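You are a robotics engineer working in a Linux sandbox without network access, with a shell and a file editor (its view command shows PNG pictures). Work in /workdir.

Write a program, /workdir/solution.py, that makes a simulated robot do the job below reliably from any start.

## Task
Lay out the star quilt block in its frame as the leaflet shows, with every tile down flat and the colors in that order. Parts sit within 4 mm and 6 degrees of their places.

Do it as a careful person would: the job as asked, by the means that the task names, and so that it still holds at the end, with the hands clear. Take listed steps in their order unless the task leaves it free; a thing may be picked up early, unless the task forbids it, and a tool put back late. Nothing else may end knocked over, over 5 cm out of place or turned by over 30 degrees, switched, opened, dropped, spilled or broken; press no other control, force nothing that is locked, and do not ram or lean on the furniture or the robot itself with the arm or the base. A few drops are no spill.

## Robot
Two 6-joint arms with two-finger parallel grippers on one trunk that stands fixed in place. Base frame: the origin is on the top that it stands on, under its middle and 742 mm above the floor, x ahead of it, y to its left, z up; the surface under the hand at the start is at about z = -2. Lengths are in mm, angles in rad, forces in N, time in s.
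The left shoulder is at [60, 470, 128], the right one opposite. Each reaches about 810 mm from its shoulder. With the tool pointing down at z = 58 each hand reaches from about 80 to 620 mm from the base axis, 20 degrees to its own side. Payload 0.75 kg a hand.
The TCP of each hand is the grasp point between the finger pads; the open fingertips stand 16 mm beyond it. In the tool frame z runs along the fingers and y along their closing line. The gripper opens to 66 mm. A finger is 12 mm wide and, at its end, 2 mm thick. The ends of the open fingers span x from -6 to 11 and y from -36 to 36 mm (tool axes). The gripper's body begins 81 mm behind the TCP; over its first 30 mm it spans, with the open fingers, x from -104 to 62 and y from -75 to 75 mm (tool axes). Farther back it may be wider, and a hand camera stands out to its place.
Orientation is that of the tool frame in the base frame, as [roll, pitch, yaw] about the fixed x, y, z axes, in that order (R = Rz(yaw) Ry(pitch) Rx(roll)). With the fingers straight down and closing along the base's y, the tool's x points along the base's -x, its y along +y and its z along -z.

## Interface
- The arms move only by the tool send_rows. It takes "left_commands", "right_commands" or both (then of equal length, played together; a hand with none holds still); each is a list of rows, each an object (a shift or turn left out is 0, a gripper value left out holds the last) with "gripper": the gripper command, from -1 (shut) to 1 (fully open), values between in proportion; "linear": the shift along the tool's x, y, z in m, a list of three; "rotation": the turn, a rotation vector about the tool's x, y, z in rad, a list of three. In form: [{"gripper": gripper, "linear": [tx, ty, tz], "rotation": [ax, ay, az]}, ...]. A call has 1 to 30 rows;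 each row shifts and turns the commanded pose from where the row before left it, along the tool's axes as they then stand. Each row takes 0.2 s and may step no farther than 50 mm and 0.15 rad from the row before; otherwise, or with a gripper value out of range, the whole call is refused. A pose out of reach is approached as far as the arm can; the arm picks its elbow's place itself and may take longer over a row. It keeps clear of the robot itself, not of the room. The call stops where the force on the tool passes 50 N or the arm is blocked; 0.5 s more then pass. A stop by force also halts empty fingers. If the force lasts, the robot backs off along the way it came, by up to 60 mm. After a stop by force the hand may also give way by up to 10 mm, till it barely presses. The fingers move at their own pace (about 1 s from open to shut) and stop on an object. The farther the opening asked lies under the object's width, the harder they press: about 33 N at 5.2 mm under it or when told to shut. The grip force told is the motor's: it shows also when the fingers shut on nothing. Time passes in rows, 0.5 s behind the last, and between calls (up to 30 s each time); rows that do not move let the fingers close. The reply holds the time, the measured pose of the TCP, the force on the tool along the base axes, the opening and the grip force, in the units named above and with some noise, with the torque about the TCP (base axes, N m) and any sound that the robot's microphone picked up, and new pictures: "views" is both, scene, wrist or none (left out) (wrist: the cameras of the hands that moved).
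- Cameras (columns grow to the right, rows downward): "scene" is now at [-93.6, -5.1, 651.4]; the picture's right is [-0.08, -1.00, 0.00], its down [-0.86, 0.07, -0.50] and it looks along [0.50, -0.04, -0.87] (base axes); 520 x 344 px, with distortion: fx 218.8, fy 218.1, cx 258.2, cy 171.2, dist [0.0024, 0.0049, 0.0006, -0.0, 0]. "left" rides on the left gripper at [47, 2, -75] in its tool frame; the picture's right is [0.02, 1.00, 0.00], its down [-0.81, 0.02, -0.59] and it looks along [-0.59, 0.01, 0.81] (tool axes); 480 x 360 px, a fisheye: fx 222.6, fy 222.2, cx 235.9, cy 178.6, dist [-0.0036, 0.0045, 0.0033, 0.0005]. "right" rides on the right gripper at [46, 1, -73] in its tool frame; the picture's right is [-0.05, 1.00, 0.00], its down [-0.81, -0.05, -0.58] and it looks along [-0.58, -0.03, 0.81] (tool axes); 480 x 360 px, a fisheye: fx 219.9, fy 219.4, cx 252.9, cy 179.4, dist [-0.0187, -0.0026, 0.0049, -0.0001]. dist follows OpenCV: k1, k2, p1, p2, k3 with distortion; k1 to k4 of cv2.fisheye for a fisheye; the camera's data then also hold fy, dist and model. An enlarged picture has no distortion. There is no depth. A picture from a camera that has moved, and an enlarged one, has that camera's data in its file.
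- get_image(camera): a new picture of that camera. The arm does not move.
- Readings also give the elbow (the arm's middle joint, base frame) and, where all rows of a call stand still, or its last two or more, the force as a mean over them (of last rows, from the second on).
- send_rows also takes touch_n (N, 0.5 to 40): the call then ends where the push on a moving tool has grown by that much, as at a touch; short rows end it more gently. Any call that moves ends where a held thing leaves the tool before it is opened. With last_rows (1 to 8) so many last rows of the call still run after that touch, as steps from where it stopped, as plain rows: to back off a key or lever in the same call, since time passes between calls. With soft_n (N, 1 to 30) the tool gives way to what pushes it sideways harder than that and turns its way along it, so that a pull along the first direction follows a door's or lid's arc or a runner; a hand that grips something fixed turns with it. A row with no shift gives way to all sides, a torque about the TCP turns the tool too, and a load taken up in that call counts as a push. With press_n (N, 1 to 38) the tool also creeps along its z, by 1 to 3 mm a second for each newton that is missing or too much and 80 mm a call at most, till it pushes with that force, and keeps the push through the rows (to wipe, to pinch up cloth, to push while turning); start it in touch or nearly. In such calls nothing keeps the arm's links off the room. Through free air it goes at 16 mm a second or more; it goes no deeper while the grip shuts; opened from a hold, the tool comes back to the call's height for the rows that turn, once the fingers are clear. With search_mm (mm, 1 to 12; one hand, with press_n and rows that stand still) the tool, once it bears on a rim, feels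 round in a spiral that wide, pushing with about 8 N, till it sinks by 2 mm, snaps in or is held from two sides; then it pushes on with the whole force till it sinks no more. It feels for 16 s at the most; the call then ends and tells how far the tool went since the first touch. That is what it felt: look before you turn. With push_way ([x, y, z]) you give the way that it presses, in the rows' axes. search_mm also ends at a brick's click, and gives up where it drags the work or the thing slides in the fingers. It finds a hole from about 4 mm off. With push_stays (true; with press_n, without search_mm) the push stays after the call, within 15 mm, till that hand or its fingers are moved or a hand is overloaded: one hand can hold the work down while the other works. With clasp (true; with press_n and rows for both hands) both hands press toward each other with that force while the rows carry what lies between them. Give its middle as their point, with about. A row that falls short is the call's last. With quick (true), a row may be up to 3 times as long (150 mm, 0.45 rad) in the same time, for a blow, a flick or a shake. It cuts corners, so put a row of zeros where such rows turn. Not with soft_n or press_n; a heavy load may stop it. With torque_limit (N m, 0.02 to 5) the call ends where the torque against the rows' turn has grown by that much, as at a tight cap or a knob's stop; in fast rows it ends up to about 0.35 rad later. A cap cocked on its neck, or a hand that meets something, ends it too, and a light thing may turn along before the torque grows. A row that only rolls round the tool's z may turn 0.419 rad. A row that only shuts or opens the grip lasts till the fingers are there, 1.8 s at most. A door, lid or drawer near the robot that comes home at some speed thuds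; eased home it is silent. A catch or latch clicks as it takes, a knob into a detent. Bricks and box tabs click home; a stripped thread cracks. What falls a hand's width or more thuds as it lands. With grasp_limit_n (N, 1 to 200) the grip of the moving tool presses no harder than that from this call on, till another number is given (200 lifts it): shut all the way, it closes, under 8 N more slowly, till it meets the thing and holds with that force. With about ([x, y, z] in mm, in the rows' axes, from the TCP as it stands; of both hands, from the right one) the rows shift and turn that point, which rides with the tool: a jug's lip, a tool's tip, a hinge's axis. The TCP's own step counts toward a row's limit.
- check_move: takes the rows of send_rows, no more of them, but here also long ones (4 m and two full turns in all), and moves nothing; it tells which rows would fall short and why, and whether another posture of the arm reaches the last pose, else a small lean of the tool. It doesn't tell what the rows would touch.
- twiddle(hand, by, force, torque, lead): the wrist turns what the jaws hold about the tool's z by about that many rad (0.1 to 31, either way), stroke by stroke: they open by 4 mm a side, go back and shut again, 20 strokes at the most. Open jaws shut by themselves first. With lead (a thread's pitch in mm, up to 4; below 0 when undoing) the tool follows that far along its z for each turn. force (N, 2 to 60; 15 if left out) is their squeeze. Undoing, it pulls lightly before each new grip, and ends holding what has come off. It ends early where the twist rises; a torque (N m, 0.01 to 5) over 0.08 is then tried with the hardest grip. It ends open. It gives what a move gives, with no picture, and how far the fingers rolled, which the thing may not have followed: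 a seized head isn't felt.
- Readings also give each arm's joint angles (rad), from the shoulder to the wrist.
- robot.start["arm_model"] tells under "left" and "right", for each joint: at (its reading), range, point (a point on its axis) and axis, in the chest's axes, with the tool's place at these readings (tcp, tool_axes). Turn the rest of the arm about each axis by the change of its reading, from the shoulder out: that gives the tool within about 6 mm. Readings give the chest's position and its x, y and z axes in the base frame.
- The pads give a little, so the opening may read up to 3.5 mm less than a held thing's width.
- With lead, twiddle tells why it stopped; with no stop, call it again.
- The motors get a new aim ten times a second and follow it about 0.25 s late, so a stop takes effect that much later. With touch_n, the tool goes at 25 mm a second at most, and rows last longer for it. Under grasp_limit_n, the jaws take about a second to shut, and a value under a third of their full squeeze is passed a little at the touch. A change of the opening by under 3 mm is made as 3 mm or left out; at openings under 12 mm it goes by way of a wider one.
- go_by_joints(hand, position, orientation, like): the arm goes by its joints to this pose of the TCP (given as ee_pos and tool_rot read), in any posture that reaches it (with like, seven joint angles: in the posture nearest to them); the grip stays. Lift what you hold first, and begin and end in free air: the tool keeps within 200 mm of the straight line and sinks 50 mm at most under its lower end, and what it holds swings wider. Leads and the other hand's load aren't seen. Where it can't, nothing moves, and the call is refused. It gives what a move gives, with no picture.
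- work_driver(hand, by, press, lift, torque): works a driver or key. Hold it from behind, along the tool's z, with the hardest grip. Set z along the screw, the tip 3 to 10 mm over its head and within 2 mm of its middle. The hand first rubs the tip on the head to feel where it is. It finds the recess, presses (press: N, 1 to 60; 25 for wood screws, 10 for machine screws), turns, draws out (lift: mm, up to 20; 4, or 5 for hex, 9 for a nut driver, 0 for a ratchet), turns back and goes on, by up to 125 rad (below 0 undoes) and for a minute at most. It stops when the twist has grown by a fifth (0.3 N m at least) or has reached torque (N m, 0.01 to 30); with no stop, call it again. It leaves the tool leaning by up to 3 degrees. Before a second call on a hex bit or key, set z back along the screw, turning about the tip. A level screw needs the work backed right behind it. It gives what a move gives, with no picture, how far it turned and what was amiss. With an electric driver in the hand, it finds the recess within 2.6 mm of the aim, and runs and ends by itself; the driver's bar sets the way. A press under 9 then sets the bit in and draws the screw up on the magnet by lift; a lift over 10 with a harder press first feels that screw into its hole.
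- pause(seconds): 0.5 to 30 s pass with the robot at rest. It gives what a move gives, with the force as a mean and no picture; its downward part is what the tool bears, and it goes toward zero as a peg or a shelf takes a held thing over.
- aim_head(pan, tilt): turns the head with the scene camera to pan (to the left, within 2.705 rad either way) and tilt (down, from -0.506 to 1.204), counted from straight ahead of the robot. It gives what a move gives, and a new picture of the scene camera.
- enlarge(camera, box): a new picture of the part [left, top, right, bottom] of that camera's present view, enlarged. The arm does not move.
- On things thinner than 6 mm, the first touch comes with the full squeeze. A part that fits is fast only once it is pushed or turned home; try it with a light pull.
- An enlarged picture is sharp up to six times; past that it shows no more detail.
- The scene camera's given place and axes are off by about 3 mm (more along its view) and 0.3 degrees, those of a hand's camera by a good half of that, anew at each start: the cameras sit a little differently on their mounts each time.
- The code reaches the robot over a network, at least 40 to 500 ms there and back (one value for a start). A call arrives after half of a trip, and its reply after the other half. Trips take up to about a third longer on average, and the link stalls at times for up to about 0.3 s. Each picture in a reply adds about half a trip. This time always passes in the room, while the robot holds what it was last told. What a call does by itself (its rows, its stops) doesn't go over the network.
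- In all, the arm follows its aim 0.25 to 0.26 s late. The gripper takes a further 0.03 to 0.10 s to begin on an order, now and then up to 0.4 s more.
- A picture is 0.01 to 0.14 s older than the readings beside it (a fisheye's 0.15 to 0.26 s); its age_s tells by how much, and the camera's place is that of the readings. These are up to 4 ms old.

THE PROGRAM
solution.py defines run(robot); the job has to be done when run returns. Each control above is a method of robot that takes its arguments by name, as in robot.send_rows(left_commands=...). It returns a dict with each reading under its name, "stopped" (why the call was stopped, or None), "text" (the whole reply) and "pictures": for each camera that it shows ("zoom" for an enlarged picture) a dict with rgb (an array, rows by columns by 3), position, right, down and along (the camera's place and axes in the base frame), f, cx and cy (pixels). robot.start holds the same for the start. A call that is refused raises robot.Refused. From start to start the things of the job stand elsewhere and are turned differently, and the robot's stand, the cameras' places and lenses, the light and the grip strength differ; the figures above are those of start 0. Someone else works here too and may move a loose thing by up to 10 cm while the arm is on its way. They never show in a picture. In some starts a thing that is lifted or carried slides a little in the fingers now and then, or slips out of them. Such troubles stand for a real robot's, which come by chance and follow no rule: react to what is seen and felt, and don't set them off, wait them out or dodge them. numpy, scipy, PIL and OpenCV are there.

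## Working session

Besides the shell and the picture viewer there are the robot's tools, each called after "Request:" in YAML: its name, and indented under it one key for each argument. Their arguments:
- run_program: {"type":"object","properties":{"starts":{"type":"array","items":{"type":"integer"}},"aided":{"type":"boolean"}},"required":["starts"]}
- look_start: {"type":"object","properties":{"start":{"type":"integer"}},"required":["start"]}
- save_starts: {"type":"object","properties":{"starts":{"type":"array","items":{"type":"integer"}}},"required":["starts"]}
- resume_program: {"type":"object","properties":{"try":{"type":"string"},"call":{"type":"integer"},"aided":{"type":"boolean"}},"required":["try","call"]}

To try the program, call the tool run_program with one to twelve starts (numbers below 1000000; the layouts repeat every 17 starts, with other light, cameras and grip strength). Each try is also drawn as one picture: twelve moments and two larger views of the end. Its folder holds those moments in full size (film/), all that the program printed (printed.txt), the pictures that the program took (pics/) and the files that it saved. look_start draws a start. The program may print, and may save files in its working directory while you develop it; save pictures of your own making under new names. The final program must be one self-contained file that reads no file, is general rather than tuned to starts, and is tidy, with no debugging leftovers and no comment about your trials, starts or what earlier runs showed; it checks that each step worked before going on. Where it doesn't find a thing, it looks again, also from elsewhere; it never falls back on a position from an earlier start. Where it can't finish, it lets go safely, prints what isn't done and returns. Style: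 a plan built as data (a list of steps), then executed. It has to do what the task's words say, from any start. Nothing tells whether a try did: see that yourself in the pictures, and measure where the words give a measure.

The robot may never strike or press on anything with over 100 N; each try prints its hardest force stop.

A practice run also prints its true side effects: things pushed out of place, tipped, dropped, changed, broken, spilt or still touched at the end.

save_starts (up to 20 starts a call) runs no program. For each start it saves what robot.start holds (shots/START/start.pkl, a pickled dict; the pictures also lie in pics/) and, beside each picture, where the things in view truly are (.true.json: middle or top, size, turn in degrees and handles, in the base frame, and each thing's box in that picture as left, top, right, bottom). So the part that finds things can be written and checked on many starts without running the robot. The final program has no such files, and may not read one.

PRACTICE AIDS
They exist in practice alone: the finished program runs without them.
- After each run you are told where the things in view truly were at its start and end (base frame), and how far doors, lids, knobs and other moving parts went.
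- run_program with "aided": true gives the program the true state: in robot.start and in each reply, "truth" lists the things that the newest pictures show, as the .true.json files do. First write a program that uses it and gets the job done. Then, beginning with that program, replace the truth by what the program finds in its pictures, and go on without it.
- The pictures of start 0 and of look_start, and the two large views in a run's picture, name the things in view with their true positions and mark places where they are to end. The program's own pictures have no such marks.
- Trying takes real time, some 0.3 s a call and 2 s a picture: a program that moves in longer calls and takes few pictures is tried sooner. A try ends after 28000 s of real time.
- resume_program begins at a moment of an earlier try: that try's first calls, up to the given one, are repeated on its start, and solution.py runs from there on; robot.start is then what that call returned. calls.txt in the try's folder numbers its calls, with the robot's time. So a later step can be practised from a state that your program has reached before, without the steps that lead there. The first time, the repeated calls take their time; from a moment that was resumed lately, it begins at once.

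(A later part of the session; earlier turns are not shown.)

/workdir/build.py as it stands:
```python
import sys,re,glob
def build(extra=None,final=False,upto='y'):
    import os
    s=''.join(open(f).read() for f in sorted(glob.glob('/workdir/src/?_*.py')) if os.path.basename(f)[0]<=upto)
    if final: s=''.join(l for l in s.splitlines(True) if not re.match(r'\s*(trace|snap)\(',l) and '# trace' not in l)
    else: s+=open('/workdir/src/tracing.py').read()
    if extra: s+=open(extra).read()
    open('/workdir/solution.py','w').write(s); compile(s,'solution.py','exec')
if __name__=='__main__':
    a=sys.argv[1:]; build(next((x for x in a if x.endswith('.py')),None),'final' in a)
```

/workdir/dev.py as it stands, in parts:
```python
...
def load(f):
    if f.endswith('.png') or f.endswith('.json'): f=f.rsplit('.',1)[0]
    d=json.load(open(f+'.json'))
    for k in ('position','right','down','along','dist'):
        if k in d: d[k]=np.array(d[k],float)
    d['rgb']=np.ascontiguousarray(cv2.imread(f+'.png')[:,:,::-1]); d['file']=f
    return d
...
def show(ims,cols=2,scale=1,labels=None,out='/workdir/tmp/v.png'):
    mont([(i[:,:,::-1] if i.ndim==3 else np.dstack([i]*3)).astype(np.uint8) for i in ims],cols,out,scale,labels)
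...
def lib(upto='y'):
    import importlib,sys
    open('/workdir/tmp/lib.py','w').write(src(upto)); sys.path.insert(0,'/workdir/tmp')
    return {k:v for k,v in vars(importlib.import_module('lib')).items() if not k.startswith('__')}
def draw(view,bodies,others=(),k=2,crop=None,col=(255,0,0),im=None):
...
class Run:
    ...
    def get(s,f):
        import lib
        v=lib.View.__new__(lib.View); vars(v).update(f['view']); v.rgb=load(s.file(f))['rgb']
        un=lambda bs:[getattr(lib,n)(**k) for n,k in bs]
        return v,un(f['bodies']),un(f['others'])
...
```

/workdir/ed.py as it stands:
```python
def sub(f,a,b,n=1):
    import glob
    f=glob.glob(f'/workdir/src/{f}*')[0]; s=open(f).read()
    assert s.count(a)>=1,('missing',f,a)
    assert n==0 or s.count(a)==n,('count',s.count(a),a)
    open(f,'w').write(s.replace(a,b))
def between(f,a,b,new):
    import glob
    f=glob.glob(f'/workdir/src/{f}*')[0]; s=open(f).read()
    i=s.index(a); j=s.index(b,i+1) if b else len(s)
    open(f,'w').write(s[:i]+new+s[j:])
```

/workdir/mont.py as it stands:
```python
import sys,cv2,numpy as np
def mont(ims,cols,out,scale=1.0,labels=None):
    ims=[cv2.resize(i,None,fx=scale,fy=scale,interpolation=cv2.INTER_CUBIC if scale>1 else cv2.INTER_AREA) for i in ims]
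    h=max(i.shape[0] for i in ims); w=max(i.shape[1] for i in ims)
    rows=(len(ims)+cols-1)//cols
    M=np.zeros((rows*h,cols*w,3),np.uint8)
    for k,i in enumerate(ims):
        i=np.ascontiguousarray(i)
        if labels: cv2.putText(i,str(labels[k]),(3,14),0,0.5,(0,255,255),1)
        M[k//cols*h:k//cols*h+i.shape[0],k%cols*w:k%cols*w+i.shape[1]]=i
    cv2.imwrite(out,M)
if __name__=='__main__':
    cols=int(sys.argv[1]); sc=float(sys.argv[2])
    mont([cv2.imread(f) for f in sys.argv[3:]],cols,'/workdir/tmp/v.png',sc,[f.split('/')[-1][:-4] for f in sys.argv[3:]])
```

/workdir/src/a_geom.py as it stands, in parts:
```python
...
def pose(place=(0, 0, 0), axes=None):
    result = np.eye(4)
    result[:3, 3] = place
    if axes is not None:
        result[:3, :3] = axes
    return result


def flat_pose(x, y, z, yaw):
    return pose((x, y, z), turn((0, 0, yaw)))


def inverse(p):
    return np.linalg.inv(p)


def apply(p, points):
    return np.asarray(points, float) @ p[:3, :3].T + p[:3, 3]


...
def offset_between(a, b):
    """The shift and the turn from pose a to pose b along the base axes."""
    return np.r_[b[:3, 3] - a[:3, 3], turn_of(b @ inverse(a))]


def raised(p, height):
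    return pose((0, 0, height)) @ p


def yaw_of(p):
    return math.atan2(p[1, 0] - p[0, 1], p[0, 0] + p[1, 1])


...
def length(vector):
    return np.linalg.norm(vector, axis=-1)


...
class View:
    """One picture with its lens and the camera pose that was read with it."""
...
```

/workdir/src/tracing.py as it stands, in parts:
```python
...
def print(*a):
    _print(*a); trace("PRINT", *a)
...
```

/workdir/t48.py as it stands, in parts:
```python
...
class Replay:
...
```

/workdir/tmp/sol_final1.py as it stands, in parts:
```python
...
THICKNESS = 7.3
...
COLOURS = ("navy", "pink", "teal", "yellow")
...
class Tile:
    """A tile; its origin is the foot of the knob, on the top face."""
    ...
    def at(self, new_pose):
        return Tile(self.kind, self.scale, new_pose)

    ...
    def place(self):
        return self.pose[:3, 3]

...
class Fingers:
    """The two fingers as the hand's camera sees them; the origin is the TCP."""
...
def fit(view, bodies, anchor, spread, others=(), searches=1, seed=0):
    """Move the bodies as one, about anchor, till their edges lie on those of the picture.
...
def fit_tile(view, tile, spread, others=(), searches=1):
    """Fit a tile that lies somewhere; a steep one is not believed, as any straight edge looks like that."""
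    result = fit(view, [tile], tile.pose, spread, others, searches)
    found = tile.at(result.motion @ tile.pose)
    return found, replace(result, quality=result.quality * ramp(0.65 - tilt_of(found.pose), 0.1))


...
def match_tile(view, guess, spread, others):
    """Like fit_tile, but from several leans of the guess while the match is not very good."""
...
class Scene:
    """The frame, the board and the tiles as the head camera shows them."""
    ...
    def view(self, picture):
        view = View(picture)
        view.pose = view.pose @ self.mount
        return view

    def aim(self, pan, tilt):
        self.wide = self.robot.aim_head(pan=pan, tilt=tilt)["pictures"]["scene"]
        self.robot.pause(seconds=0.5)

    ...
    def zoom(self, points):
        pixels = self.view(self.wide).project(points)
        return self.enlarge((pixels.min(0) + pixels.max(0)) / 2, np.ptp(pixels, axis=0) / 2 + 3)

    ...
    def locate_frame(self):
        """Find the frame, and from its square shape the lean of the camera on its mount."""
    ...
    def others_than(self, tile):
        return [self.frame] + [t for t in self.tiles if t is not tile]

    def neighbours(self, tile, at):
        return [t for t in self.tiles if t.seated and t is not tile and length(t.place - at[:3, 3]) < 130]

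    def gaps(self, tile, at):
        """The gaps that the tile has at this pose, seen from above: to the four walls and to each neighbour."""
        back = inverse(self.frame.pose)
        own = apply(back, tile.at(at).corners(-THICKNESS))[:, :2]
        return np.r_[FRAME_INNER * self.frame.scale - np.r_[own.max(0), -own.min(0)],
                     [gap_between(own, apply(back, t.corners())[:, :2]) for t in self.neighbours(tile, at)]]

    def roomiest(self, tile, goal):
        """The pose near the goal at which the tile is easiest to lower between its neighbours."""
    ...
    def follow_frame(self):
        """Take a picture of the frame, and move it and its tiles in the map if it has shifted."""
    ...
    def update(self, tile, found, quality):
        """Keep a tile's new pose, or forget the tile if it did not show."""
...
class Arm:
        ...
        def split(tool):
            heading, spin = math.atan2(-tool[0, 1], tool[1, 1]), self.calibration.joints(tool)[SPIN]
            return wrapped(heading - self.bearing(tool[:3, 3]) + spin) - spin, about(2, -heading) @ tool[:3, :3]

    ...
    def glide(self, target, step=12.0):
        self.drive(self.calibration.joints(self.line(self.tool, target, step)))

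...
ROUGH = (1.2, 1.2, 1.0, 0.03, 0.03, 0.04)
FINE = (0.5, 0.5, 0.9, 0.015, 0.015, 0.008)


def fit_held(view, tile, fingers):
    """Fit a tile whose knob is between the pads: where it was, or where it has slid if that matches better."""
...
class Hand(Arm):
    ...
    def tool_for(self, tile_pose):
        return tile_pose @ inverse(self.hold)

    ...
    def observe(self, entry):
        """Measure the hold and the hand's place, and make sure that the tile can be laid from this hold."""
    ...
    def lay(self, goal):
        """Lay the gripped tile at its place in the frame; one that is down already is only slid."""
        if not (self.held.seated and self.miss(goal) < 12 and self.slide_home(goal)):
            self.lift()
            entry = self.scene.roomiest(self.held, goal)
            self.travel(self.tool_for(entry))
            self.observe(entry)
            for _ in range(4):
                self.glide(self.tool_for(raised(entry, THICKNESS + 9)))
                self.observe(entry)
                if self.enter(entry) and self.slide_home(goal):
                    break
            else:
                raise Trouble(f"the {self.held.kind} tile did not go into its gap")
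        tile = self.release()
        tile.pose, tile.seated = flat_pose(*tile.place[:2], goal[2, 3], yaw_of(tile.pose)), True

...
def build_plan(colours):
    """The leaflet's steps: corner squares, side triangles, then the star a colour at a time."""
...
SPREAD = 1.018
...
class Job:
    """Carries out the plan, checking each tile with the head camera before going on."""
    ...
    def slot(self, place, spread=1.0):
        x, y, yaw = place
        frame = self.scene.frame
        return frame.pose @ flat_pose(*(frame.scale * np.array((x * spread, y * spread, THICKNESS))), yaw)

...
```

```bash
cd /workdir && export OMP_NUM_THREADS=1 && cat > tmp/end031.txt <<'E'
340 290 30 113 262 2 -22 262 -39 23 291 -68 68 331 -69 113 360 -39 158 360 2 -157 331 29 68 389 -19 90 310 58 -180 311 -97 0 234 -19 -90 380 50 90 242 49 0 380 -88 -90 243 -88 -180
341 323 37 114 293 6 159 398 9 -156 325 -69 -112 370 -68 -66 400 -37 -21 293 -40 24 366 39 -111 344 69 -178 262 -18 -88 430 -14 91 348 -99 1 269 58 91 419 62 1 423 -88 2 273 -92 -89
342 412 -115 -63 441 -83 -19 437 -41 27 370 -117 71 362 -17 -65 335 -49 161 338 -91 26 405 -13 -110 307 -71 -86 380 15 -176 468 -59 94 394 -146 4 311 1 4 454 11 4 321 -142 4 464 -132 94
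343 418 -20 -66 449 12 159 341 10 -156 373 -21 -112 371 88 -66 340 55 -21 447 57 -156 415 89 -111 392 119 -179 478 36 91 309 33 -89 396 -51 1 317 108 -179 467 111 -89 471 -40 1 320 -43 1
344 350 30 -72 316 1 153 312 -44 -162 340 -78 -118 385 -83 -73 420 -54 152 424 -10 17 394 25 62 283 -19 -95 375 58 175 361 -112 -5 453 -35 85 298 56 -5 450 42 -95 436 -109 85 285 -96 -95
345 375 -178 -75 310 -92 150 303 -137 15 330 -172 -120 346 -67 104 410 -151 -30 416 -108 15 389 -72 -120 372 -39 172 277 -110 -98 347 -206 -8 443 -133 82 296 -38 -8 444 -58 82 424 -206 -98 276 -186 -98
346 393 -110 125 415 -76 -10 406 -37 35 354 -118 -100 334 -25 125 312 -57 -10 321 -97 -145 372 -16 80 347 8 -168 289 -84 -78 379 -141 12 438 -51 102 282 -15 12 415 14 -168 444 -119 -78 312 -147 102
347 365 17 -68 394 46 156 395 86 22 324 18 66 326 115 111 298 87 -23 296 47 -158 366 114 -114 422 65 89 346 142 179 344 -10 -1 269 67 -91 279 135 -1 415 133 89 412 -3 -1 276 -1 89
348 401 -3 -75 438 26 149 445 71 -166 354 4 59 371 115 105 333 88 149 327 42 14 416 108 59 473 44 82 397 143 172 374 -31 -8 299 69 -98 475 123 -8 319 145 -98 452 -33 -98 297 -11 82
349 349 -77 114 277 -9 159 279 -49 24 308 -78 -111 306 20 -66 376 -48 -21 374 -6 -155 346 22 69 325 48 -178 250 -30 -89 404 -26 91 330 -105 2 257 38 -89 393 42 -178 260 -98 -178 397 -95 92
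350 393 22 122 311 80 -13 408 96 32 375 119 77 334 113 -58 415 55 167 318 39 -148 351 14 77 349 144 -171 440 81 99 376 -10 9 286 55 -81 283 125 99 421 147 -171 305 -13 -81 443 9 -171
351 373 -94 -68 299 -15 156 298 -60 -158 376 15 -114 330 15 111 404 -63 -24 407 -17 -159 330 -94 -113 354 46 179 268 -37 -91 437 -41 89 351 -124 -1 429 35 89 278 38 -1 275 -114 -91 427 -116 89
E
cat > meas.py <<'E'
from dev import *
import sys
run=sys.argv[1]; ims=[];labs=[]
w=lambda a,p:(a+p/2)%p-p/2
for l in open(f'tmp/end{run}.txt'):
    v=np.array(l.split(),float); s=int(v[0]); v=v[1:].reshape(16,3); z=v[:,0]+1j*v[:,1]; z-=z.mean()
    yaw=w(np.degrees(np.angle(z[12:]))-45,90).mean(); z*=np.exp(-1j*np.radians(yaw)); k=abs(z[12:]).mean()/104.2/1.018
    a=np.degrees(np.angle(z)); A=np.r_[a[:8]-w(a[:8]-22.5,45),a[8:12]-w(a[8:12],90),a[12:]-w(a[12:]-45,90)]
    N=k*np.r_[[56.4]*8,[82.66]*4,[104.2]*4]*np.exp(1j*np.radians(A))
    e=w(v[:,2]-yaw-A-np.r_[[0]*8,[90]*4,[45]*4],np.r_[[180]*8,[360]*4,[90]*4])
    print(s,'worst %.1f mm %.1f deg'%(abs(z-N).max(),abs(e).max()),'distinct places',len(set(N.round())))
    fs=sorted(glob.glob(f'runs/{run}_start{s}/pics/*zoom.png'),key=lambda p:int(os.path.basename(p).split('_')[0]))
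    ims.append(load(fs[-1])['rgb'][:,40:-40]); labs.append(str(s))
    if len(ims)==1: leaf=load(fs[13])['rgb']
show(ims,4,.7,labs); show([leaf],1,1,out='tmp/w.png')
E
python3 meas.py 031
```

```text
340 worst 2.2 mm 0.3 deg distinct places 16
341 worst 2.3 mm 1.0 deg distinct places 16
342 worst 2.6 mm 1.5 deg distinct places 16
343 worst 2.6 mm 0.7 deg distinct places 16
344 worst 2.5 mm 0.6 deg distinct places 16
345 worst 3.0 mm 0.8 deg distinct places 16
346 worst 2.3 mm 0.3 deg distinct places 16
347 worst 2.3 mm 0.6 deg distinct places 16
348 worst 2.4 mm 0.6 deg distinct places 16
349 worst 2.4 mm 1.0 deg distinct places 16
350 worst 2.5 mm 0.4 deg distinct places 16
351 worst 2.6 mm 0.6 deg distinct places 16
```

View /workdir/tmp/v.png

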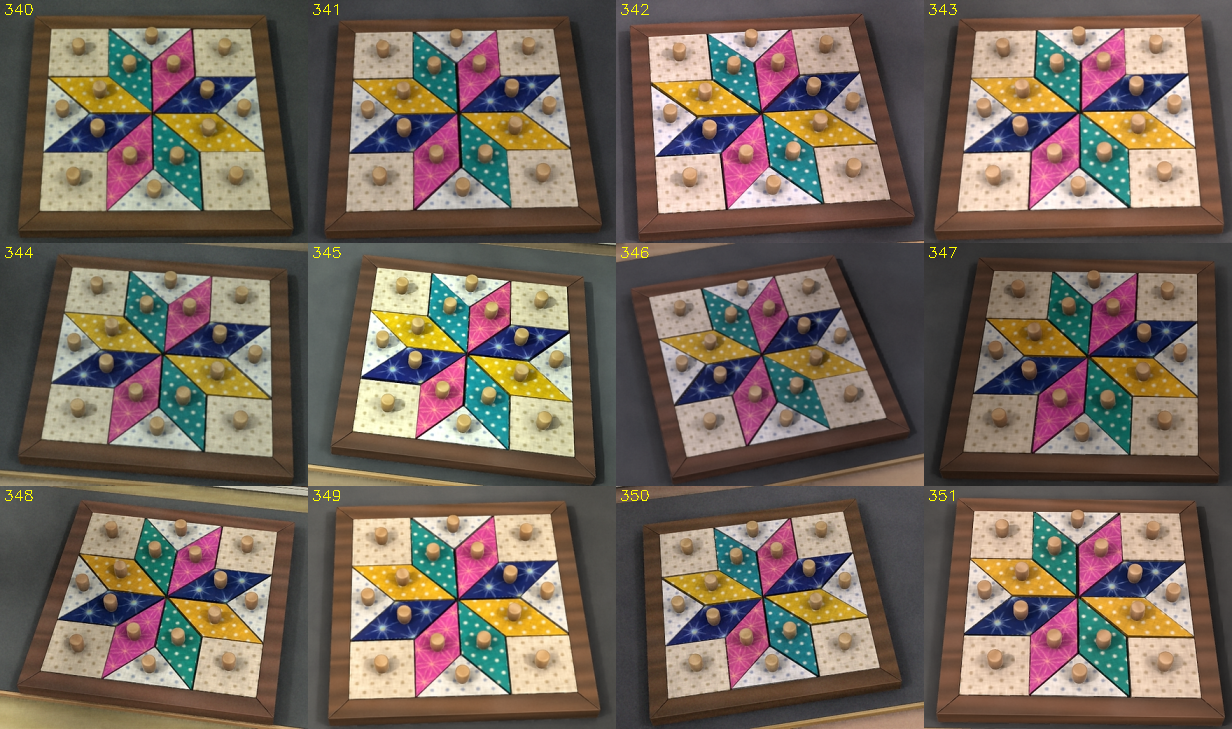

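View /workdir/tmp/w.png

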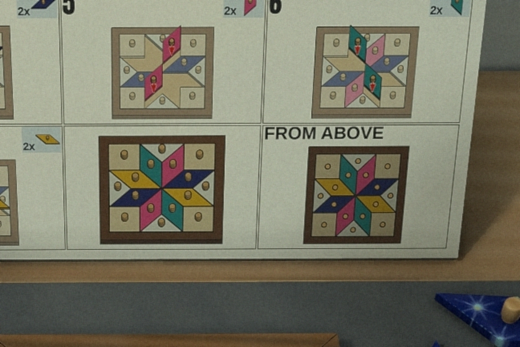

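```bash
cd /workdir && export OMP_NUM_THREADS=1 && ls runs/031_start341/pics/*.png | sed 's/.*\///; s/.png//' | sort -n | tr '\n' ' ' | sed 's/_zoom/z/g; s/_left/L/g; s/_right/R/g' | cut -c600-; echo; sed -n '520,524p' runs/031_start341/calls.txt | cut -c1-200
```

```text
 480L 484L 488L 497L 502z 508L 511L 518L 521L 524L 531L 537z 543R 546R 553R 556R 559R 568R 579R 591R 608z 609z 610z 611z 612z 613z 619R 622R 628R 634z 639R 642R 649R 652R 655R 663R 672R 679R 692z 693z 694z 695z 696z 697z 703R 706R 715R 719R 722R 733R 739z 744R 747R 752R 756R 759R 768R 774z 779R 782R 788R 793R 796R 805R 811R 816z 821R 824R 838R 843z 849R 852R 858R 862R 865R 874R 880z 886L 889L 894L 897L 900L 908L 913z 

520 764.3 s send_rows
521 765.3 s send_rows
522 766.3 s send_rows
523 767.2 s send_rows
524 768.2 s send_rows
```

```bash
cd /workdir && export OMP_NUM_THREADS=1 && python3 - <<'E'
import sys; sys.path.insert(0,'/workdir')
from dev import *
ns=[537,546,553,559,568,591,634,655,663,679,722,739]
show([cv2.resize(load(glob.glob(f'runs/031_start341/pics/{n}_*.png')[0])['rgb'],(480,360)) for n in ns],4,.8,list(map(str,ns)))
E
sed -n '525,575p' runs/031_start341/calls.txt | awk '{printf "%s:%s ",$1,substr($4,1,3)}'
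```

```text
525:sen 526:sen 527:sen 528:sen 529:pau 530:get 531:sen 532:sen 533:sen 534:sen 535:sen 536:sen 537:sen 538:sen 539:sen 540:sen 541:pau 542:get 543:sen 544:sen 545:sen 546:sen 547:sen 548:sen 549:sen 550:pau 551:sen 552:sen 553:sen 554:sen 555:sen 556:sen 557:sen 558:enl 559:enl 560:enl 561:enl 562:enl 563:enl 564:sen 565:sen 566:sen 567:sen 568:pau 569:get 570:sen 571:pau 572:get 573:sen 574:sen 575:sen 
```

View /workdir/tmp/v.png

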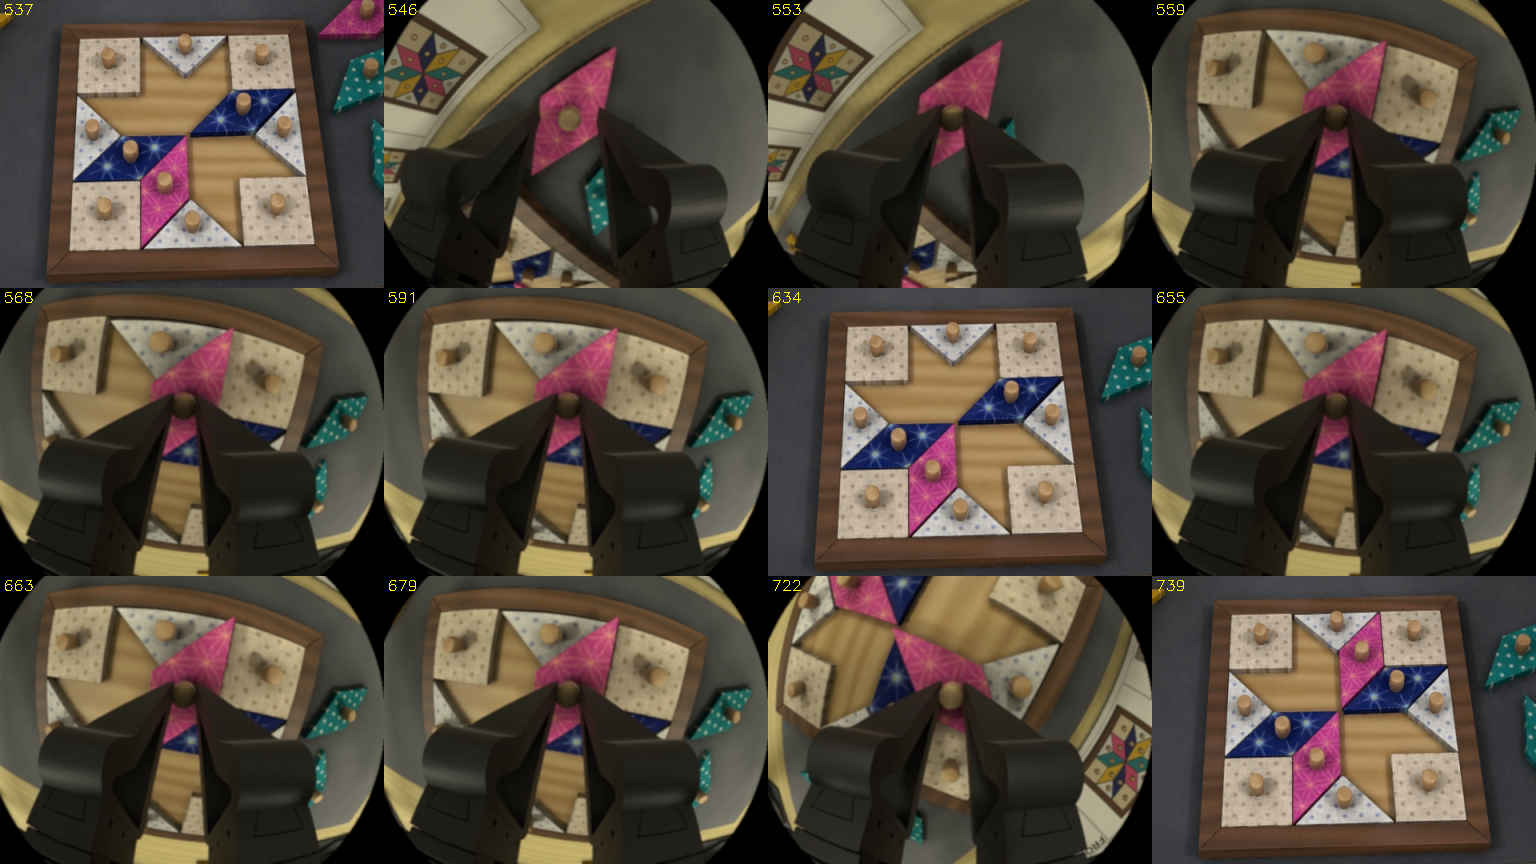

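```bash
cd /workdir && python3 build.py
```

```text
(no output)
```

Request:
run_program:
  starts: [341]
  aided: true

```text
start 341: the program ran to its end; ended at 1038 s after 684 calls; force stops 0; side effects: none; picture: runs/032_start341/film.png
truly, at the start (base frame, mm): diamond tile middle [324.0, 211.0, 17.0], turned 90.0 degrees; diamond tile middle [191.0, 10.0, 12.0], turned 96.0 degrees; diamond tile middle [416.0, -196.0, 17.0], turned -46.0 degrees; diamond tile middle [108.0, -166.0, 7.0], turned 77.0 degrees; diamond tile middle [281.0, 429.0, 7.0], turned 165.0 degrees; diamond tile middle [485.0, -202.0, 17.0], turned 113.0 degrees; diamond tile middle [316.0, -208.0, 17.0], turned -164.0 degrees; diamond tile middle [466.0, 218.0, 17.0], turned -65.0 degrees; triangle tile middle [318.0, 327.0, 17.0], turned -30.0 degrees; triangle tile middle [387.0, 387.0, 17.0], turned -90.0 degrees; triangle tile middle [319.0, -353.0, 17.0], turned 150.0 degrees; triangle tile middle [327.0, -468.0, 7.0], turned -157.0 degrees; square tile middle [53.0, 269.0, 7.0], turned -35.0 degrees; square tile middle [478.0, 417.0, 12.0], turned 88.0 degrees; square tile middle [260.0, -358.0, 17.0], turned -165.0 degrees; square tile middle [502.0, -368.0, 17.0], turned -148.0 degrees
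truly, at the end (base frame, mm): diamond tile middle [322.0, 38.0, 27.0], turned 114.0 degrees; diamond tile middle [292.0, 5.0, 27.0], turned 159.0 degrees; diamond tile middle [399.0, 9.0, 27.0], turned -156.0 degrees; diamond tile middle [323.0, -69.0, 27.0], turned -111.0 degrees; diamond tile middle [369.0, -68.0, 27.0], turned -66.0 degrees; diamond tile middle [398.0, -37.0, 27.0], turned 159.0 degrees; diamond tile middle [292.0, -39.0, 27.0], turned 24.0 degrees; diamond tile middle [367.0, 39.0, 27.0], turned -111.0 degrees; triangle tile middle [343.0, 69.0, 27.0], turned -179.0 degrees; triangle tile middle [262.0, -18.0, 27.0], turned -88.0 degrees; triangle tile middle [429.0, -13.0, 27.0], turned 91.0 degrees; triangle tile middle [347.0, -99.0, 27.0], turned 2.0 degrees; square tile middle [418.0, 62.0, 27.0], turned -178.0 degrees; square tile middle [268.0, 58.0, 27.0], turned -178.0 degrees; square tile middle [423.0, -88.0, 27.0], turned 2.0 degrees; square tile middle [272.0, -92.0, 27.0], turned -88.0 degrees
Looking again, as the square tile is not where it was seen.
The block is laid.
real 1294 s, cpu 67 s, {'===': 17, 'RETRY': 0, 'nudge': 151, 'STOP': 0}
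```

```bash
cd /workdir && cp tmp/sol_final1.py solution.py; awk '/=== MOVE pink right/{c++} /=== MOVE teal/{c=9} c==1' runs/032_start341/trace.txt | grep -vE '^(seen|route)' | cut -c1-150 | head -42
```

```text
=== MOVE pink right [483.8 -204.0 12.4] [398.4 -37.3] 0.92 call 504

travel [-0.6 0.5 -0.1 -0.1 0.2 -0.2]
glide [-2.3 -1.6 -1.8 -0.4 0.4 -0.4]
sight [-1.3 -0.6 1.2 0.2 -0.1 -0.4] 0.93 # 151
glide [-1.3 -1.0 -3.2 -0.5 0.5 -0.1]
sight [0.1 -0.0 -0.5 -0.0 0.2 -0.1] 0.92 # 152
nudge [0.00 0.72 0.00 0.00 -0.87 0.47] [0.02 0.11 -0.00 -0.01 0.08 0.05] [-0.52 0.17 -0.89 -0.20 0.59 -0.28]
shut 12.00
glide [-0.9 -0.2 -0.3 -0.1 0.3 -0.3]
hold [0.4 0.0 0.1 0.5 -0.2 0.4] 0.82 12.00 # 153
travel [-1.8 1.0 -1.4 0.1 0.3 -0.4]
hold [0.3 0.0 -0.7 0.2 -0.3 -0.0] 0.91 12.00 # 154
locate [-0.2 0.2 -0.1 0.0 -0.0 0.1] sd [0.1 0.1 0.1 0.1 0.1 0.0] 0.81 482 # 154
glide [-0.9 -1.7 -3.1 -0.7 0.3 -0.4]
hold [-0.2 0.0 0.5 -0.0 -0.0 0.2] 0.86 12.00 # 155
locate [0.2 -0.0 -0.1 -0.0 0.0 0.0] sd [0.1 0.1 0.1 0.0 0.1 0.0] 0.76 489 # 155
nudge [0.00 0.42 0.00 0.00 -0.78 0.00] [-0.04 0.05 -0.04 0.10 0.54 -0.08] [-0.76 -1.51 -0.65 -0.80 0.53 -0.12]
nudge [0.00 0.00 0.00 0.00 -0.54 0.00] [0.02 0.04 0.04 0.06 -0.07 0.07] [-0.35 0.38 -0.92 -0.29 0.36 -0.01]
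gate 1.06 1.23 [9.2 9.1 8.7 8.8]
nudge [0.00 0.66 0.00 -0.21 -0.29 0.21] [-0.00 0.18 -0.02 0.14 -0.07 -0.17] [-0.23 0.45 -1.68 -0.70 0.59 0.08]
entered 1.17 [1.5 1.6 1.0 0.9]
nudge [0.00 0.00 0.00 -0.87 0.00 0.50] [0.02 0.03 -0.01 0.18 0.41 -0.00] [-1.21 -0.40 -0.22 -1.25 0.24 -0.26]
nudge [-0.09 -0.00 0.00 0.00 -0.40 -0.15] [0.09 0.00 0.00 0.00 0.40 0.15] [-1.21 -0.40 -0.22 -1.25 0.24 -0.26]
nudge [-0.09 -0.00 0.00 0.00 -0.40 -0.15] [0.07 0.03 -0.08 0.13 0.49 0.04] [-1.31 -0.40 -0.22 -1.26 0.35 -0.26]
nudge [-0.10 -0.00 0.00 0.00 -0.42 -0.16] [0.11 -0.03 0.05 -0.00 0.40 0.17] [-1.41 -0.50 -0.22 -1.27 0.35 -0.26]
nudge [-0.11 -0.00 0.00 0.00 -0.46 -0.15] [0.11 -0.01 -0.01 0.00 0.47 0.15] [-1.41 -0.50 -0.12 -1.27 0.35 -0.26]
nudge [-0.11 0.00 0.00 0.00 -0.45 -0.15] [0.12 0.02 -0.03 0.00 0.47 0.15] [-1.41 -0.40 -0.12 -1.27 0.35 -0.26]
nudge [-0.11 0.00 0.00 0.00 -0.43 -0.16] [0.11 0.00 0.00 0.00 0.43 0.16] [-1.41 -0.40 -0.12 -1.27 0.35 -0.26]
nudge [-0.11 0.00 0.00 0.00 -0.43 -0.16] [0.11 0.00 0.00 0.00 0.43 0.16] [-1.41 -0.40 -0.12 -1.27 0.35 -0.26]
nudge [-0.11 0.00 0.00 0.00 -0.43 -0.16] [0.11 -0.03 -0.12 -0.02 0.42 0.13] [-1.01 0.21 0.89 -1.14 0.25 -0.22]
hold [0.2 0.2 -0.1 0.5 -0.8 0.3] 0.95 12.00 # 156
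home [-1.4 -0.3 2.6 -1.3 1.1 0.1]
travel [-1.9 1.1 3.7 -0.1 -0.1 0.0]
frame [-0.1 0.2 0.0 0.0 0.0 0.0] 0.95
RESULT pink [-1.7 0.2 0.0 0.0 0.0 0.3]
```

```bash
cd /workdir && cat > solution.py <<'E'
def run(robot):
    s = robot.start
    print({k: s[k] for k in ("right_ee_pos", "right_tool_rot", "right_ft_force", "right_joint angles")})
    r = robot.get_image(camera="right")
    for t in r["truth"] if isinstance(r["truth"], list) else r["truth"]["things"]:
        c = t.get("centre")
        if c and 340 < c[0] < 450 and -110 < c[1] < 0:
            print({k: v for k, v in t.items() if k not in ("box", "handles")})
E
```

```text
(no output)
```

Request:
resume_program:
  try: "031_start341"
  call: 527
  aided: true

```text
start 341: the program ran to its end; ended at 771 s after 1 calls; force stops 0; side effects: star diamond6 is still touched; picture: runs/033_start341/film.png
truly, at the start (base frame, mm): diamond tile middle [324.0, 211.0, 17.0], turned 90.0 degrees; diamond tile middle [191.0, 10.0, 12.0], turned 96.0 degrees; diamond tile middle [416.0, -196.0, 17.0], turned -46.0 degrees; diamond tile middle [108.0, -166.0, 7.0], turned 77.0 degrees; diamond tile middle [281.0, 429.0, 7.0], turned 165.0 degrees; diamond tile middle [485.0, -202.0, 17.0], turned 113.0 degrees; diamond tile middle [316.0, -208.0, 17.0], turned -164.0 degrees; diamond tile middle [466.0, 218.0, 17.0], turned -65.0 degrees; triangle tile middle [318.0, 327.0, 17.0], turned -30.0 degrees; triangle tile middle [387.0, 387.0, 17.0], turned -90.0 degrees; triangle tile middle [319.0, -353.0, 17.0], turned 150.0 degrees; triangle tile middle [327.0, -468.0, 7.0], turned -157.0 degrees; square tile middle [53.0, 269.0, 7.0], turned -35.0 degrees; square tile middle [478.0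, 417.0, 12.0], turned 88.0 degrees; square tile middle [260.0, -358.0, 17.0], turned -165.0 degrees; square tile middle [502.0, -368.0, 17.0], turned -148.0 degrees
truly, at the end (base frame, mm): diamond tile middle [323.0, 38.0, 27.0], turned 114.0 degrees; diamond tile middle [293.0, 6.0, 27.0], turned 159.0 degrees; diamond tile middle [416.0, -196.0, 17.0], turned -46.0 degrees; diamond tile middle [108.0, -166.0, 7.0], turned 77.0 degrees; diamond tile middle [370.0, -67.0, 27.0], turned -65.0 degrees; diamond tile middle [400.0, -33.0, 35.0], turned 159.0 degrees; diamond tile middle [316.0, -209.0, 17.0], turned -164.0 degrees; diamond tile middle [466.0, 218.0, 17.0], turned -65.0 degrees; triangle tile middle [344.0, 69.0, 27.0], turned -179.0 degrees; triangle tile middle [262.0, -17.0, 27.0], turned -88.0 degrees; triangle tile middle [429.0, -15.0, 27.0], turned 93.0 degrees; triangle tile middle [347.0, -99.0, 27.0], turned 1.0 degrees; square tile middle [269.0, 58.0, 27.0], turned 91.0 degrees; square tile middle [419.0, 62.0, 27.0], turned 1.0 degrees; square tile middle [423.0, -88.0, 27.0], turned 1.0 degrees; square tile middle [274.0, -92.0, 27.0], turned -89.0 degrees
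{'right_ee_pos': [395.5, -35.6, 52.4], 'right_tool_rot': [3.119, -0.339, 0.136], 'right_ft_force': [-2.4, -4.0, 4.2], 'right_joint angles': [1.012, 0.621, 0.0, 1.278, -0.316, 1.061, -2.133]}
{'name': 'diamond tile', 'centre': [370.0, -67.0, 27.0], 'size': [112.0, 46.0, 25.0], 'yaw': -65.0, 'tilt': 0, 'foot_top_z': [15.0, 39.0]}
{'name': 'diamond tile', 'centre': [400.0, -33.0, 35.0], 'size': [112.0, 46.0, 25.0], 'yaw': 159.0, 'tilt': 1, 'foot_top_z': [21.0, 48.0]}
{'name': 'triangle tile', 'centre': [429.0, -15.0, 27.0], 'size': [85.0, 43.0, 25.0], 'yaw': 93.0, 'tilt': 1, 'foot_top_z': [14.0, 40.0]}
{'name': 'triangle tile', 'centre': [347.0, -99.0, 27.0], 'size': [85.0, 43.0, 25.0], 'yaw': 1.0, 'tilt': 0, 'foot_top_z': [15.0, 39.0]}
{'name': 'square tile', 'centre': [423.0, -88.0, 27.0], 'size': [61.0, 61.0, 25.0], 'yaw': 1.0, 'tilt': 0, 'foot_top_z': [15.0, 39.0]}
```

```bash
cd /workdir && cp tmp/sol_final1.py solution.py; python3 lint.py | head -1
```

```text
lines 1871 long [] trailing []
```

```bash
cd /workdir && sed -n '505,530p' runs/031_start341/calls.txt | awk '{printf "%s:%s:%s ",$1,$2,substr($4,1,3)}'; grep -c . runs/031_start341/calls.txt; python3 - <<'E'
import sys; sys.path.insert(0,'/workdir')
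from dev import *
globals().update(lib())
for n in (559,568,579,591,655,663,672,679):
    d=load(glob.glob(f'runs/031_start341/pics/{n}_*.png')[0]); v=View(d); print(n,apply(v.pose,[0,-10,98]),d.get('clock'),end='; ')
E
```

```text
505:745.5:get 506:750.2:sen 507:751.2:pau 508:751.3:get 509:753.6:sen 510:754.7:pau 511:754.8:get 512:756.4:sen 513:757.3:sen 514:758.3:sen 515:759.3:sen 516:760.3:sen 517:761.7:sen 518:762.8:pau 519:762.9:get 520:764.3:sen 521:765.3:sen 522:766.3:sen 523:767.2:sen 524:768.2:sen 525:769.2:sen 526:770.2:sen 527:771.2:sen 528:772.5:sen 529:773.6:pau 530:773.7:get 859
559 [396.03 -38.19  49.2 ] None; 568 [394.94 -40.79  47.81] None; 579 [397.7  -37.87  50.51] None; 591 [396.03 -39.42  48.89] None; 655 [397.24 -37.41  49.18] None; 663 [395.71 -37.89  51.17] None; 672 [395.73 -38.69  50.11] None; 679 [397.37 -37.24  52.27] None; 
```

```bash
cd /workdir && cat > solution.py <<'E'
def run(robot):
    s = robot.start
    print({k: s[k] for k in ("right_ee_pos", "right_tool_rot", "right_ft_force", "right_joint angles")})
    r = robot.get_image(camera="right")
    for t in r["truth"] if isinstance(r["truth"], list) else r["truth"]["things"]:
        c = t.get("centre")
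        if c and 380 < c[0] < 450 and -60 < c[1] < 0:
            print({k: v for k, v in t.items() if k not in ("box", "handles")})
E
```

```text
(no output)
```

Request:
resume_program:
  try: "031_start341"
  call: 524
  aided: true

```text
start 341: the program ran to its end; ended at 768 s after 1 calls; force stops 0; side effects: star diamond6 is still touched; picture: runs/034_start341/film.png
truly, at the start (base frame, mm): diamond tile middle [324.0, 211.0, 17.0], turned 90.0 degrees; diamond tile middle [191.0, 10.0, 12.0], turned 96.0 degrees; diamond tile middle [416.0, -196.0, 17.0], turned -46.0 degrees; diamond tile middle [108.0, -166.0, 7.0], turned 77.0 degrees; diamond tile middle [281.0, 429.0, 7.0], turned 165.0 degrees; diamond tile middle [485.0, -202.0, 17.0], turned 113.0 degrees; diamond tile middle [316.0, -208.0, 17.0], turned -164.0 degrees; diamond tile middle [466.0, 218.0, 17.0], turned -65.0 degrees; triangle tile middle [318.0, 327.0, 17.0], turned -30.0 degrees; triangle tile middle [387.0, 387.0, 17.0], turned -90.0 degrees; triangle tile middle [319.0, -353.0, 17.0], turned 150.0 degrees; triangle tile middle [327.0, -468.0, 7.0], turned -157.0 degrees; square tile middle [53.0, 269.0, 7.0], turned -35.0 degrees; square tile middle [478.0, 417.0, 12.0], turned 88.0 degrees; square tile middle [260.0, -358.0, 17.0], turned -165.0 degrees; square tile middle [502.0, -368.0, 17.0], turned -148.0 degrees
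truly, at the end (base frame, mm): diamond tile middle [323.0, 38.0, 27.0], turned 114.0 degrees; diamond tile middle [293.0, 6.0, 27.0], turned 159.0 degrees; diamond tile middle [416.0, -196.0, 17.0], turned -46.0 degrees; diamond tile middle [108.0, -166.0, 7.0], turned 77.0 degrees; diamond tile middle [370.0, -67.0, 27.0], turned -65.0 degrees; diamond tile middle [399.0, -34.0, 36.0], turned 159.0 degrees; diamond tile middle [316.0, -209.0, 17.0], turned -164.0 degrees; diamond tile middle [466.0, 218.0, 17.0], turned -65.0 degrees; triangle tile middle [344.0, 69.0, 27.0], turned -179.0 degrees; triangle tile middle [262.0, -18.0, 27.0], turned -88.0 degrees; triangle tile middle [428.0, -15.0, 27.0], turned 93.0 degrees; triangle tile middle [346.0, -99.0, 27.0], turned 1.0 degrees; square tile middle [269.0, 58.0, 27.0], turned 91.0 degrees; square tile middle [419.0, 62.0, 27.0], turned 1.0 degrees; square tile middle [423.0, -88.0, 27.0], turned 1.0 degrees; square tile middle [273.0, -92.0, 27.0], turned -89.0 degrees
{'right_ee_pos': [394.2, -37.1, 53.6], 'right_tool_rot': [3.12, -0.339, 0.136], 'right_ft_force': [0.8, 0.9, -1.6], 'right_joint angles': [1.011, 0.613, 0.0, 1.288, -0.314, 1.056, -2.133]}
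{'name': 'diamond tile', 'centre': [399.0, -34.0, 36.0], 'size': [112.0, 46.0, 25.0], 'yaw': 159.0, 'tilt': 1, 'foot_top_z': [22.0, 50.0]}
{'name': 'triangle tile', 'centre': [428.0, -15.0, 27.0], 'size': [85.0, 43.0, 25.0], 'yaw': 93.0, 'tilt': 0, 'foot_top_z': [15.0, 39.0]}
```

```bash
cd /workdir && cp tmp/sol_final1.py solution.py; python3 lint.py | head -1
```

```text
lines 1871 long [] trailing []
```

```bash
cd /workdir && export OMP_NUM_THREADS=1 && ls runs/034_start341/pics/ | tr '\n' ' ' && cat > t53.py <<'E'
from t48 import *
B.trace=lambda *a:None; B.DEG=1; B.CALLS=[0,0]
d='runs/031_start341'; S=Scene(Replay(d)); S.aim(0,0); S.locate_frame()
J=Job.__new__(Job); J.scene=S; plan=build_plan(COLOURS); P=lambda n:load(glob.glob(f'{d}/pics/{n}_*.png')[0])
D=np.array([1,1,1,57.3,57.3,57.3])
for n in (537,634):
    v=S.view(P(n)); S.zoom_on_frame=lambda *a:v; S.follow_frame()
    if n==537:
        S.tiles=[Tile(s.kind,S.frame.scale,J.slot(p,SPREAD),True) for s in plan[:4] for p in s.places]; pink=S.tiles.pop(-2); goal=pink.pose; nominal=[t.pose for t in S.tiles]
    for _ in range(2):
        for t in S.tiles: t.pose=fit_tile(v,t,(1.2,1.2,0,0,0,.012),S.others_than(t))[0].pose
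    e=S.roomiest(pink,goal); print(n,'goal',goal[:2,3],'entry',(offset_between(goal,e)*D)[[0,1,5]],'gaps',np.sort(S.gaps(pink,e))[:3])
    print([(t.kind[:3],t.place[:2].round(1).tolist(),round(float(np.degrees(yaw_of(t.pose))),1)) for t in S.neighbours(pink,goal) if length(t.place-pink.place)<65])
    if n==537: keep=[t.pose for t in S.tiles]
for t,p in zip(S.tiles,keep): t.pose=p
corr=None; ims=[]
for name,p in [('gate',load(sorted(glob.glob('runs/034_start341/pics/*right.png'))[-1]))]+[(n,P(n)) for n in (559,568,579,591)]:
    v=View(p); read=v.pose.copy()
    if corr is None:
        tool=pose((394.2,-37.1,53.6),Rotation.from_euler('xyz',(3.12,-.339,.136)).as_matrix()); M=inverse(read)@tool
        guess=pink.at(flat_pose(*(apply(tool,(2.8,0,9))-(0,0,13.2)),yaw_of(goal))); fg=Fingers(12,tool)
        t,r=match_tile(v,guess,(3,3,3,.06,.06,.08),[fg]); H=inverse(read)@t.pose
        corr=raised(goal,9)@inverse(t.pose); spread=(4,4,3,.04,.04,.02)
    else: spread=(1,1,1,.006,.006,.006)
    v.pose=corr@read
    for sp in (spread,(.6,.6,.6,.004,.004,.004)):
        fg=Fingers(12,v.pose@M); t=pink.at(v.pose@H)
        r=max((fit(v,[S.frame]+S.tiles,t.pose,sp,[fg,t],2,k) for k in range(3)),key=lambda r:r.count); v.pose=inverse(r.motion)@v.pose
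    c=v.pose@inverse(read)
    if name=='gate': corr=c
    fg=Fingers(12,v.pose@M); t,q=fit_tile(v,pink.at(v.pose@H),(1,1,1,.02,.02,.03),[fg])
    print(name,'sup %.2f q %.2f'%(r.support,q.quality),'tile',offset_between(goal,t.pose)*D,'gaps',np.sort(S.gaps(pink,t.pose))[:3],'drift',apply(c@inverse(corr),t.place)-t.place)
    ims.append(draw(v,[S.frame]+S.tiles+[t],[fg],2)[40:480,130:830])
show(ims[:2],2,1)
E
python3 t53.py
```

```text
576_right.json 576_right.png 537 goal [399.14 -37.83] entry [-1.03  1.   -0.09] gaps [1.02 1.21 1.76]
[('squ', [421.9, -90.2], 1.5), ('tri', [433.6, -14.4], 91.4), ('nav', [368.6, -69.3], -65.3)]
634 goal [399.14 -37.83] entry [-1.    1.11 -0.01] gaps [0.99 1.18 1.75]
[('squ', [422.0, -90.1], 1.4), ('tri', [433.6, -14.3], 91.5), ('nav', [368.7, -69.2], -65.3)]
gate sup 0.72 q 0.84 tile [-1.05  1.74 10.01  3.82 -1.61  0.15] gaps [-0.03  1.85  1.94] drift [0. 0. 0.]
559 sup 0.80 q 0.86 tile [-0.71  2.57 16.67  3.91 -1.62  0.21] gaps [-0.92  1.56  2.65] drift [-0.15 -0.09  0.17]
568 sup 0.70 q 0.85 tile [-1.64 -0.04 15.53  3.79 -1.89  0.83] gaps [0.36 1.05 1.56] drift [-0.2  -0.12  0.37]
579 sup 0.76 q 0.83 tile [ 1.27  2.69 18.04  4.42 -2.48 -0.12] gaps [-2.18 -0.4   4.22] drift [-0.19 -0.3   0.19]
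591 sup 0.73 q 0.85 tile [-0.53  1.01 16.36  4.1  -1.84  0.04] gaps [0.2  1.45 1.84] drift [-0.16 -0.43  0.07]
```

```bash
cd /workdir && export OMP_NUM_THREADS=1 && python3 - <<'E'
from ed import *
sub('h_','''            for _ in range(4):
                self.glide(self.tool_for(raised(entry, THICKNESS + 9)))
                self.observe(entry)
''','''            for aside in ENTRY_TRIES:
                self.glide(self.tool_for(raised(entry, THICKNESS + 9)))
                self.observe(entry)
                self.hold = self.hold @ pose((0, aside, 0))
''')
sub('h_','''FINE = (0.5, 0.5, 0.9, 0.015, 0.015, 0.008)
''','''FINE = (0.5, 0.5, 0.9, 0.015, 0.015, 0.008)
# A tile that keeps catching on a neighbour is tried this far to either side.
ENTRY_TRIES = (0, 0, 0.9, -0.9)
''')
E
python3 build.py final && python3 lint.py && cp solution.py tmp/sol_final2.py && diff tmp/sol_final1.py solution.py
```

```text
lines 1874 long [] trailing []
words ['degrees', 'degrees', 'calls']
unused []
undefined set()
1438a1439,1440
> # A tile that keeps catching on a neighbour is tried this far to either side.
> ENTRY_TRIES = (0, 0, 0.9, -0.9)
1640c1642
<             for _ in range(4):
---
>             for aside in ENTRY_TRIES:
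1642a1645
>                 self.hold = self.hold @ pose((0, aside, 0))
```

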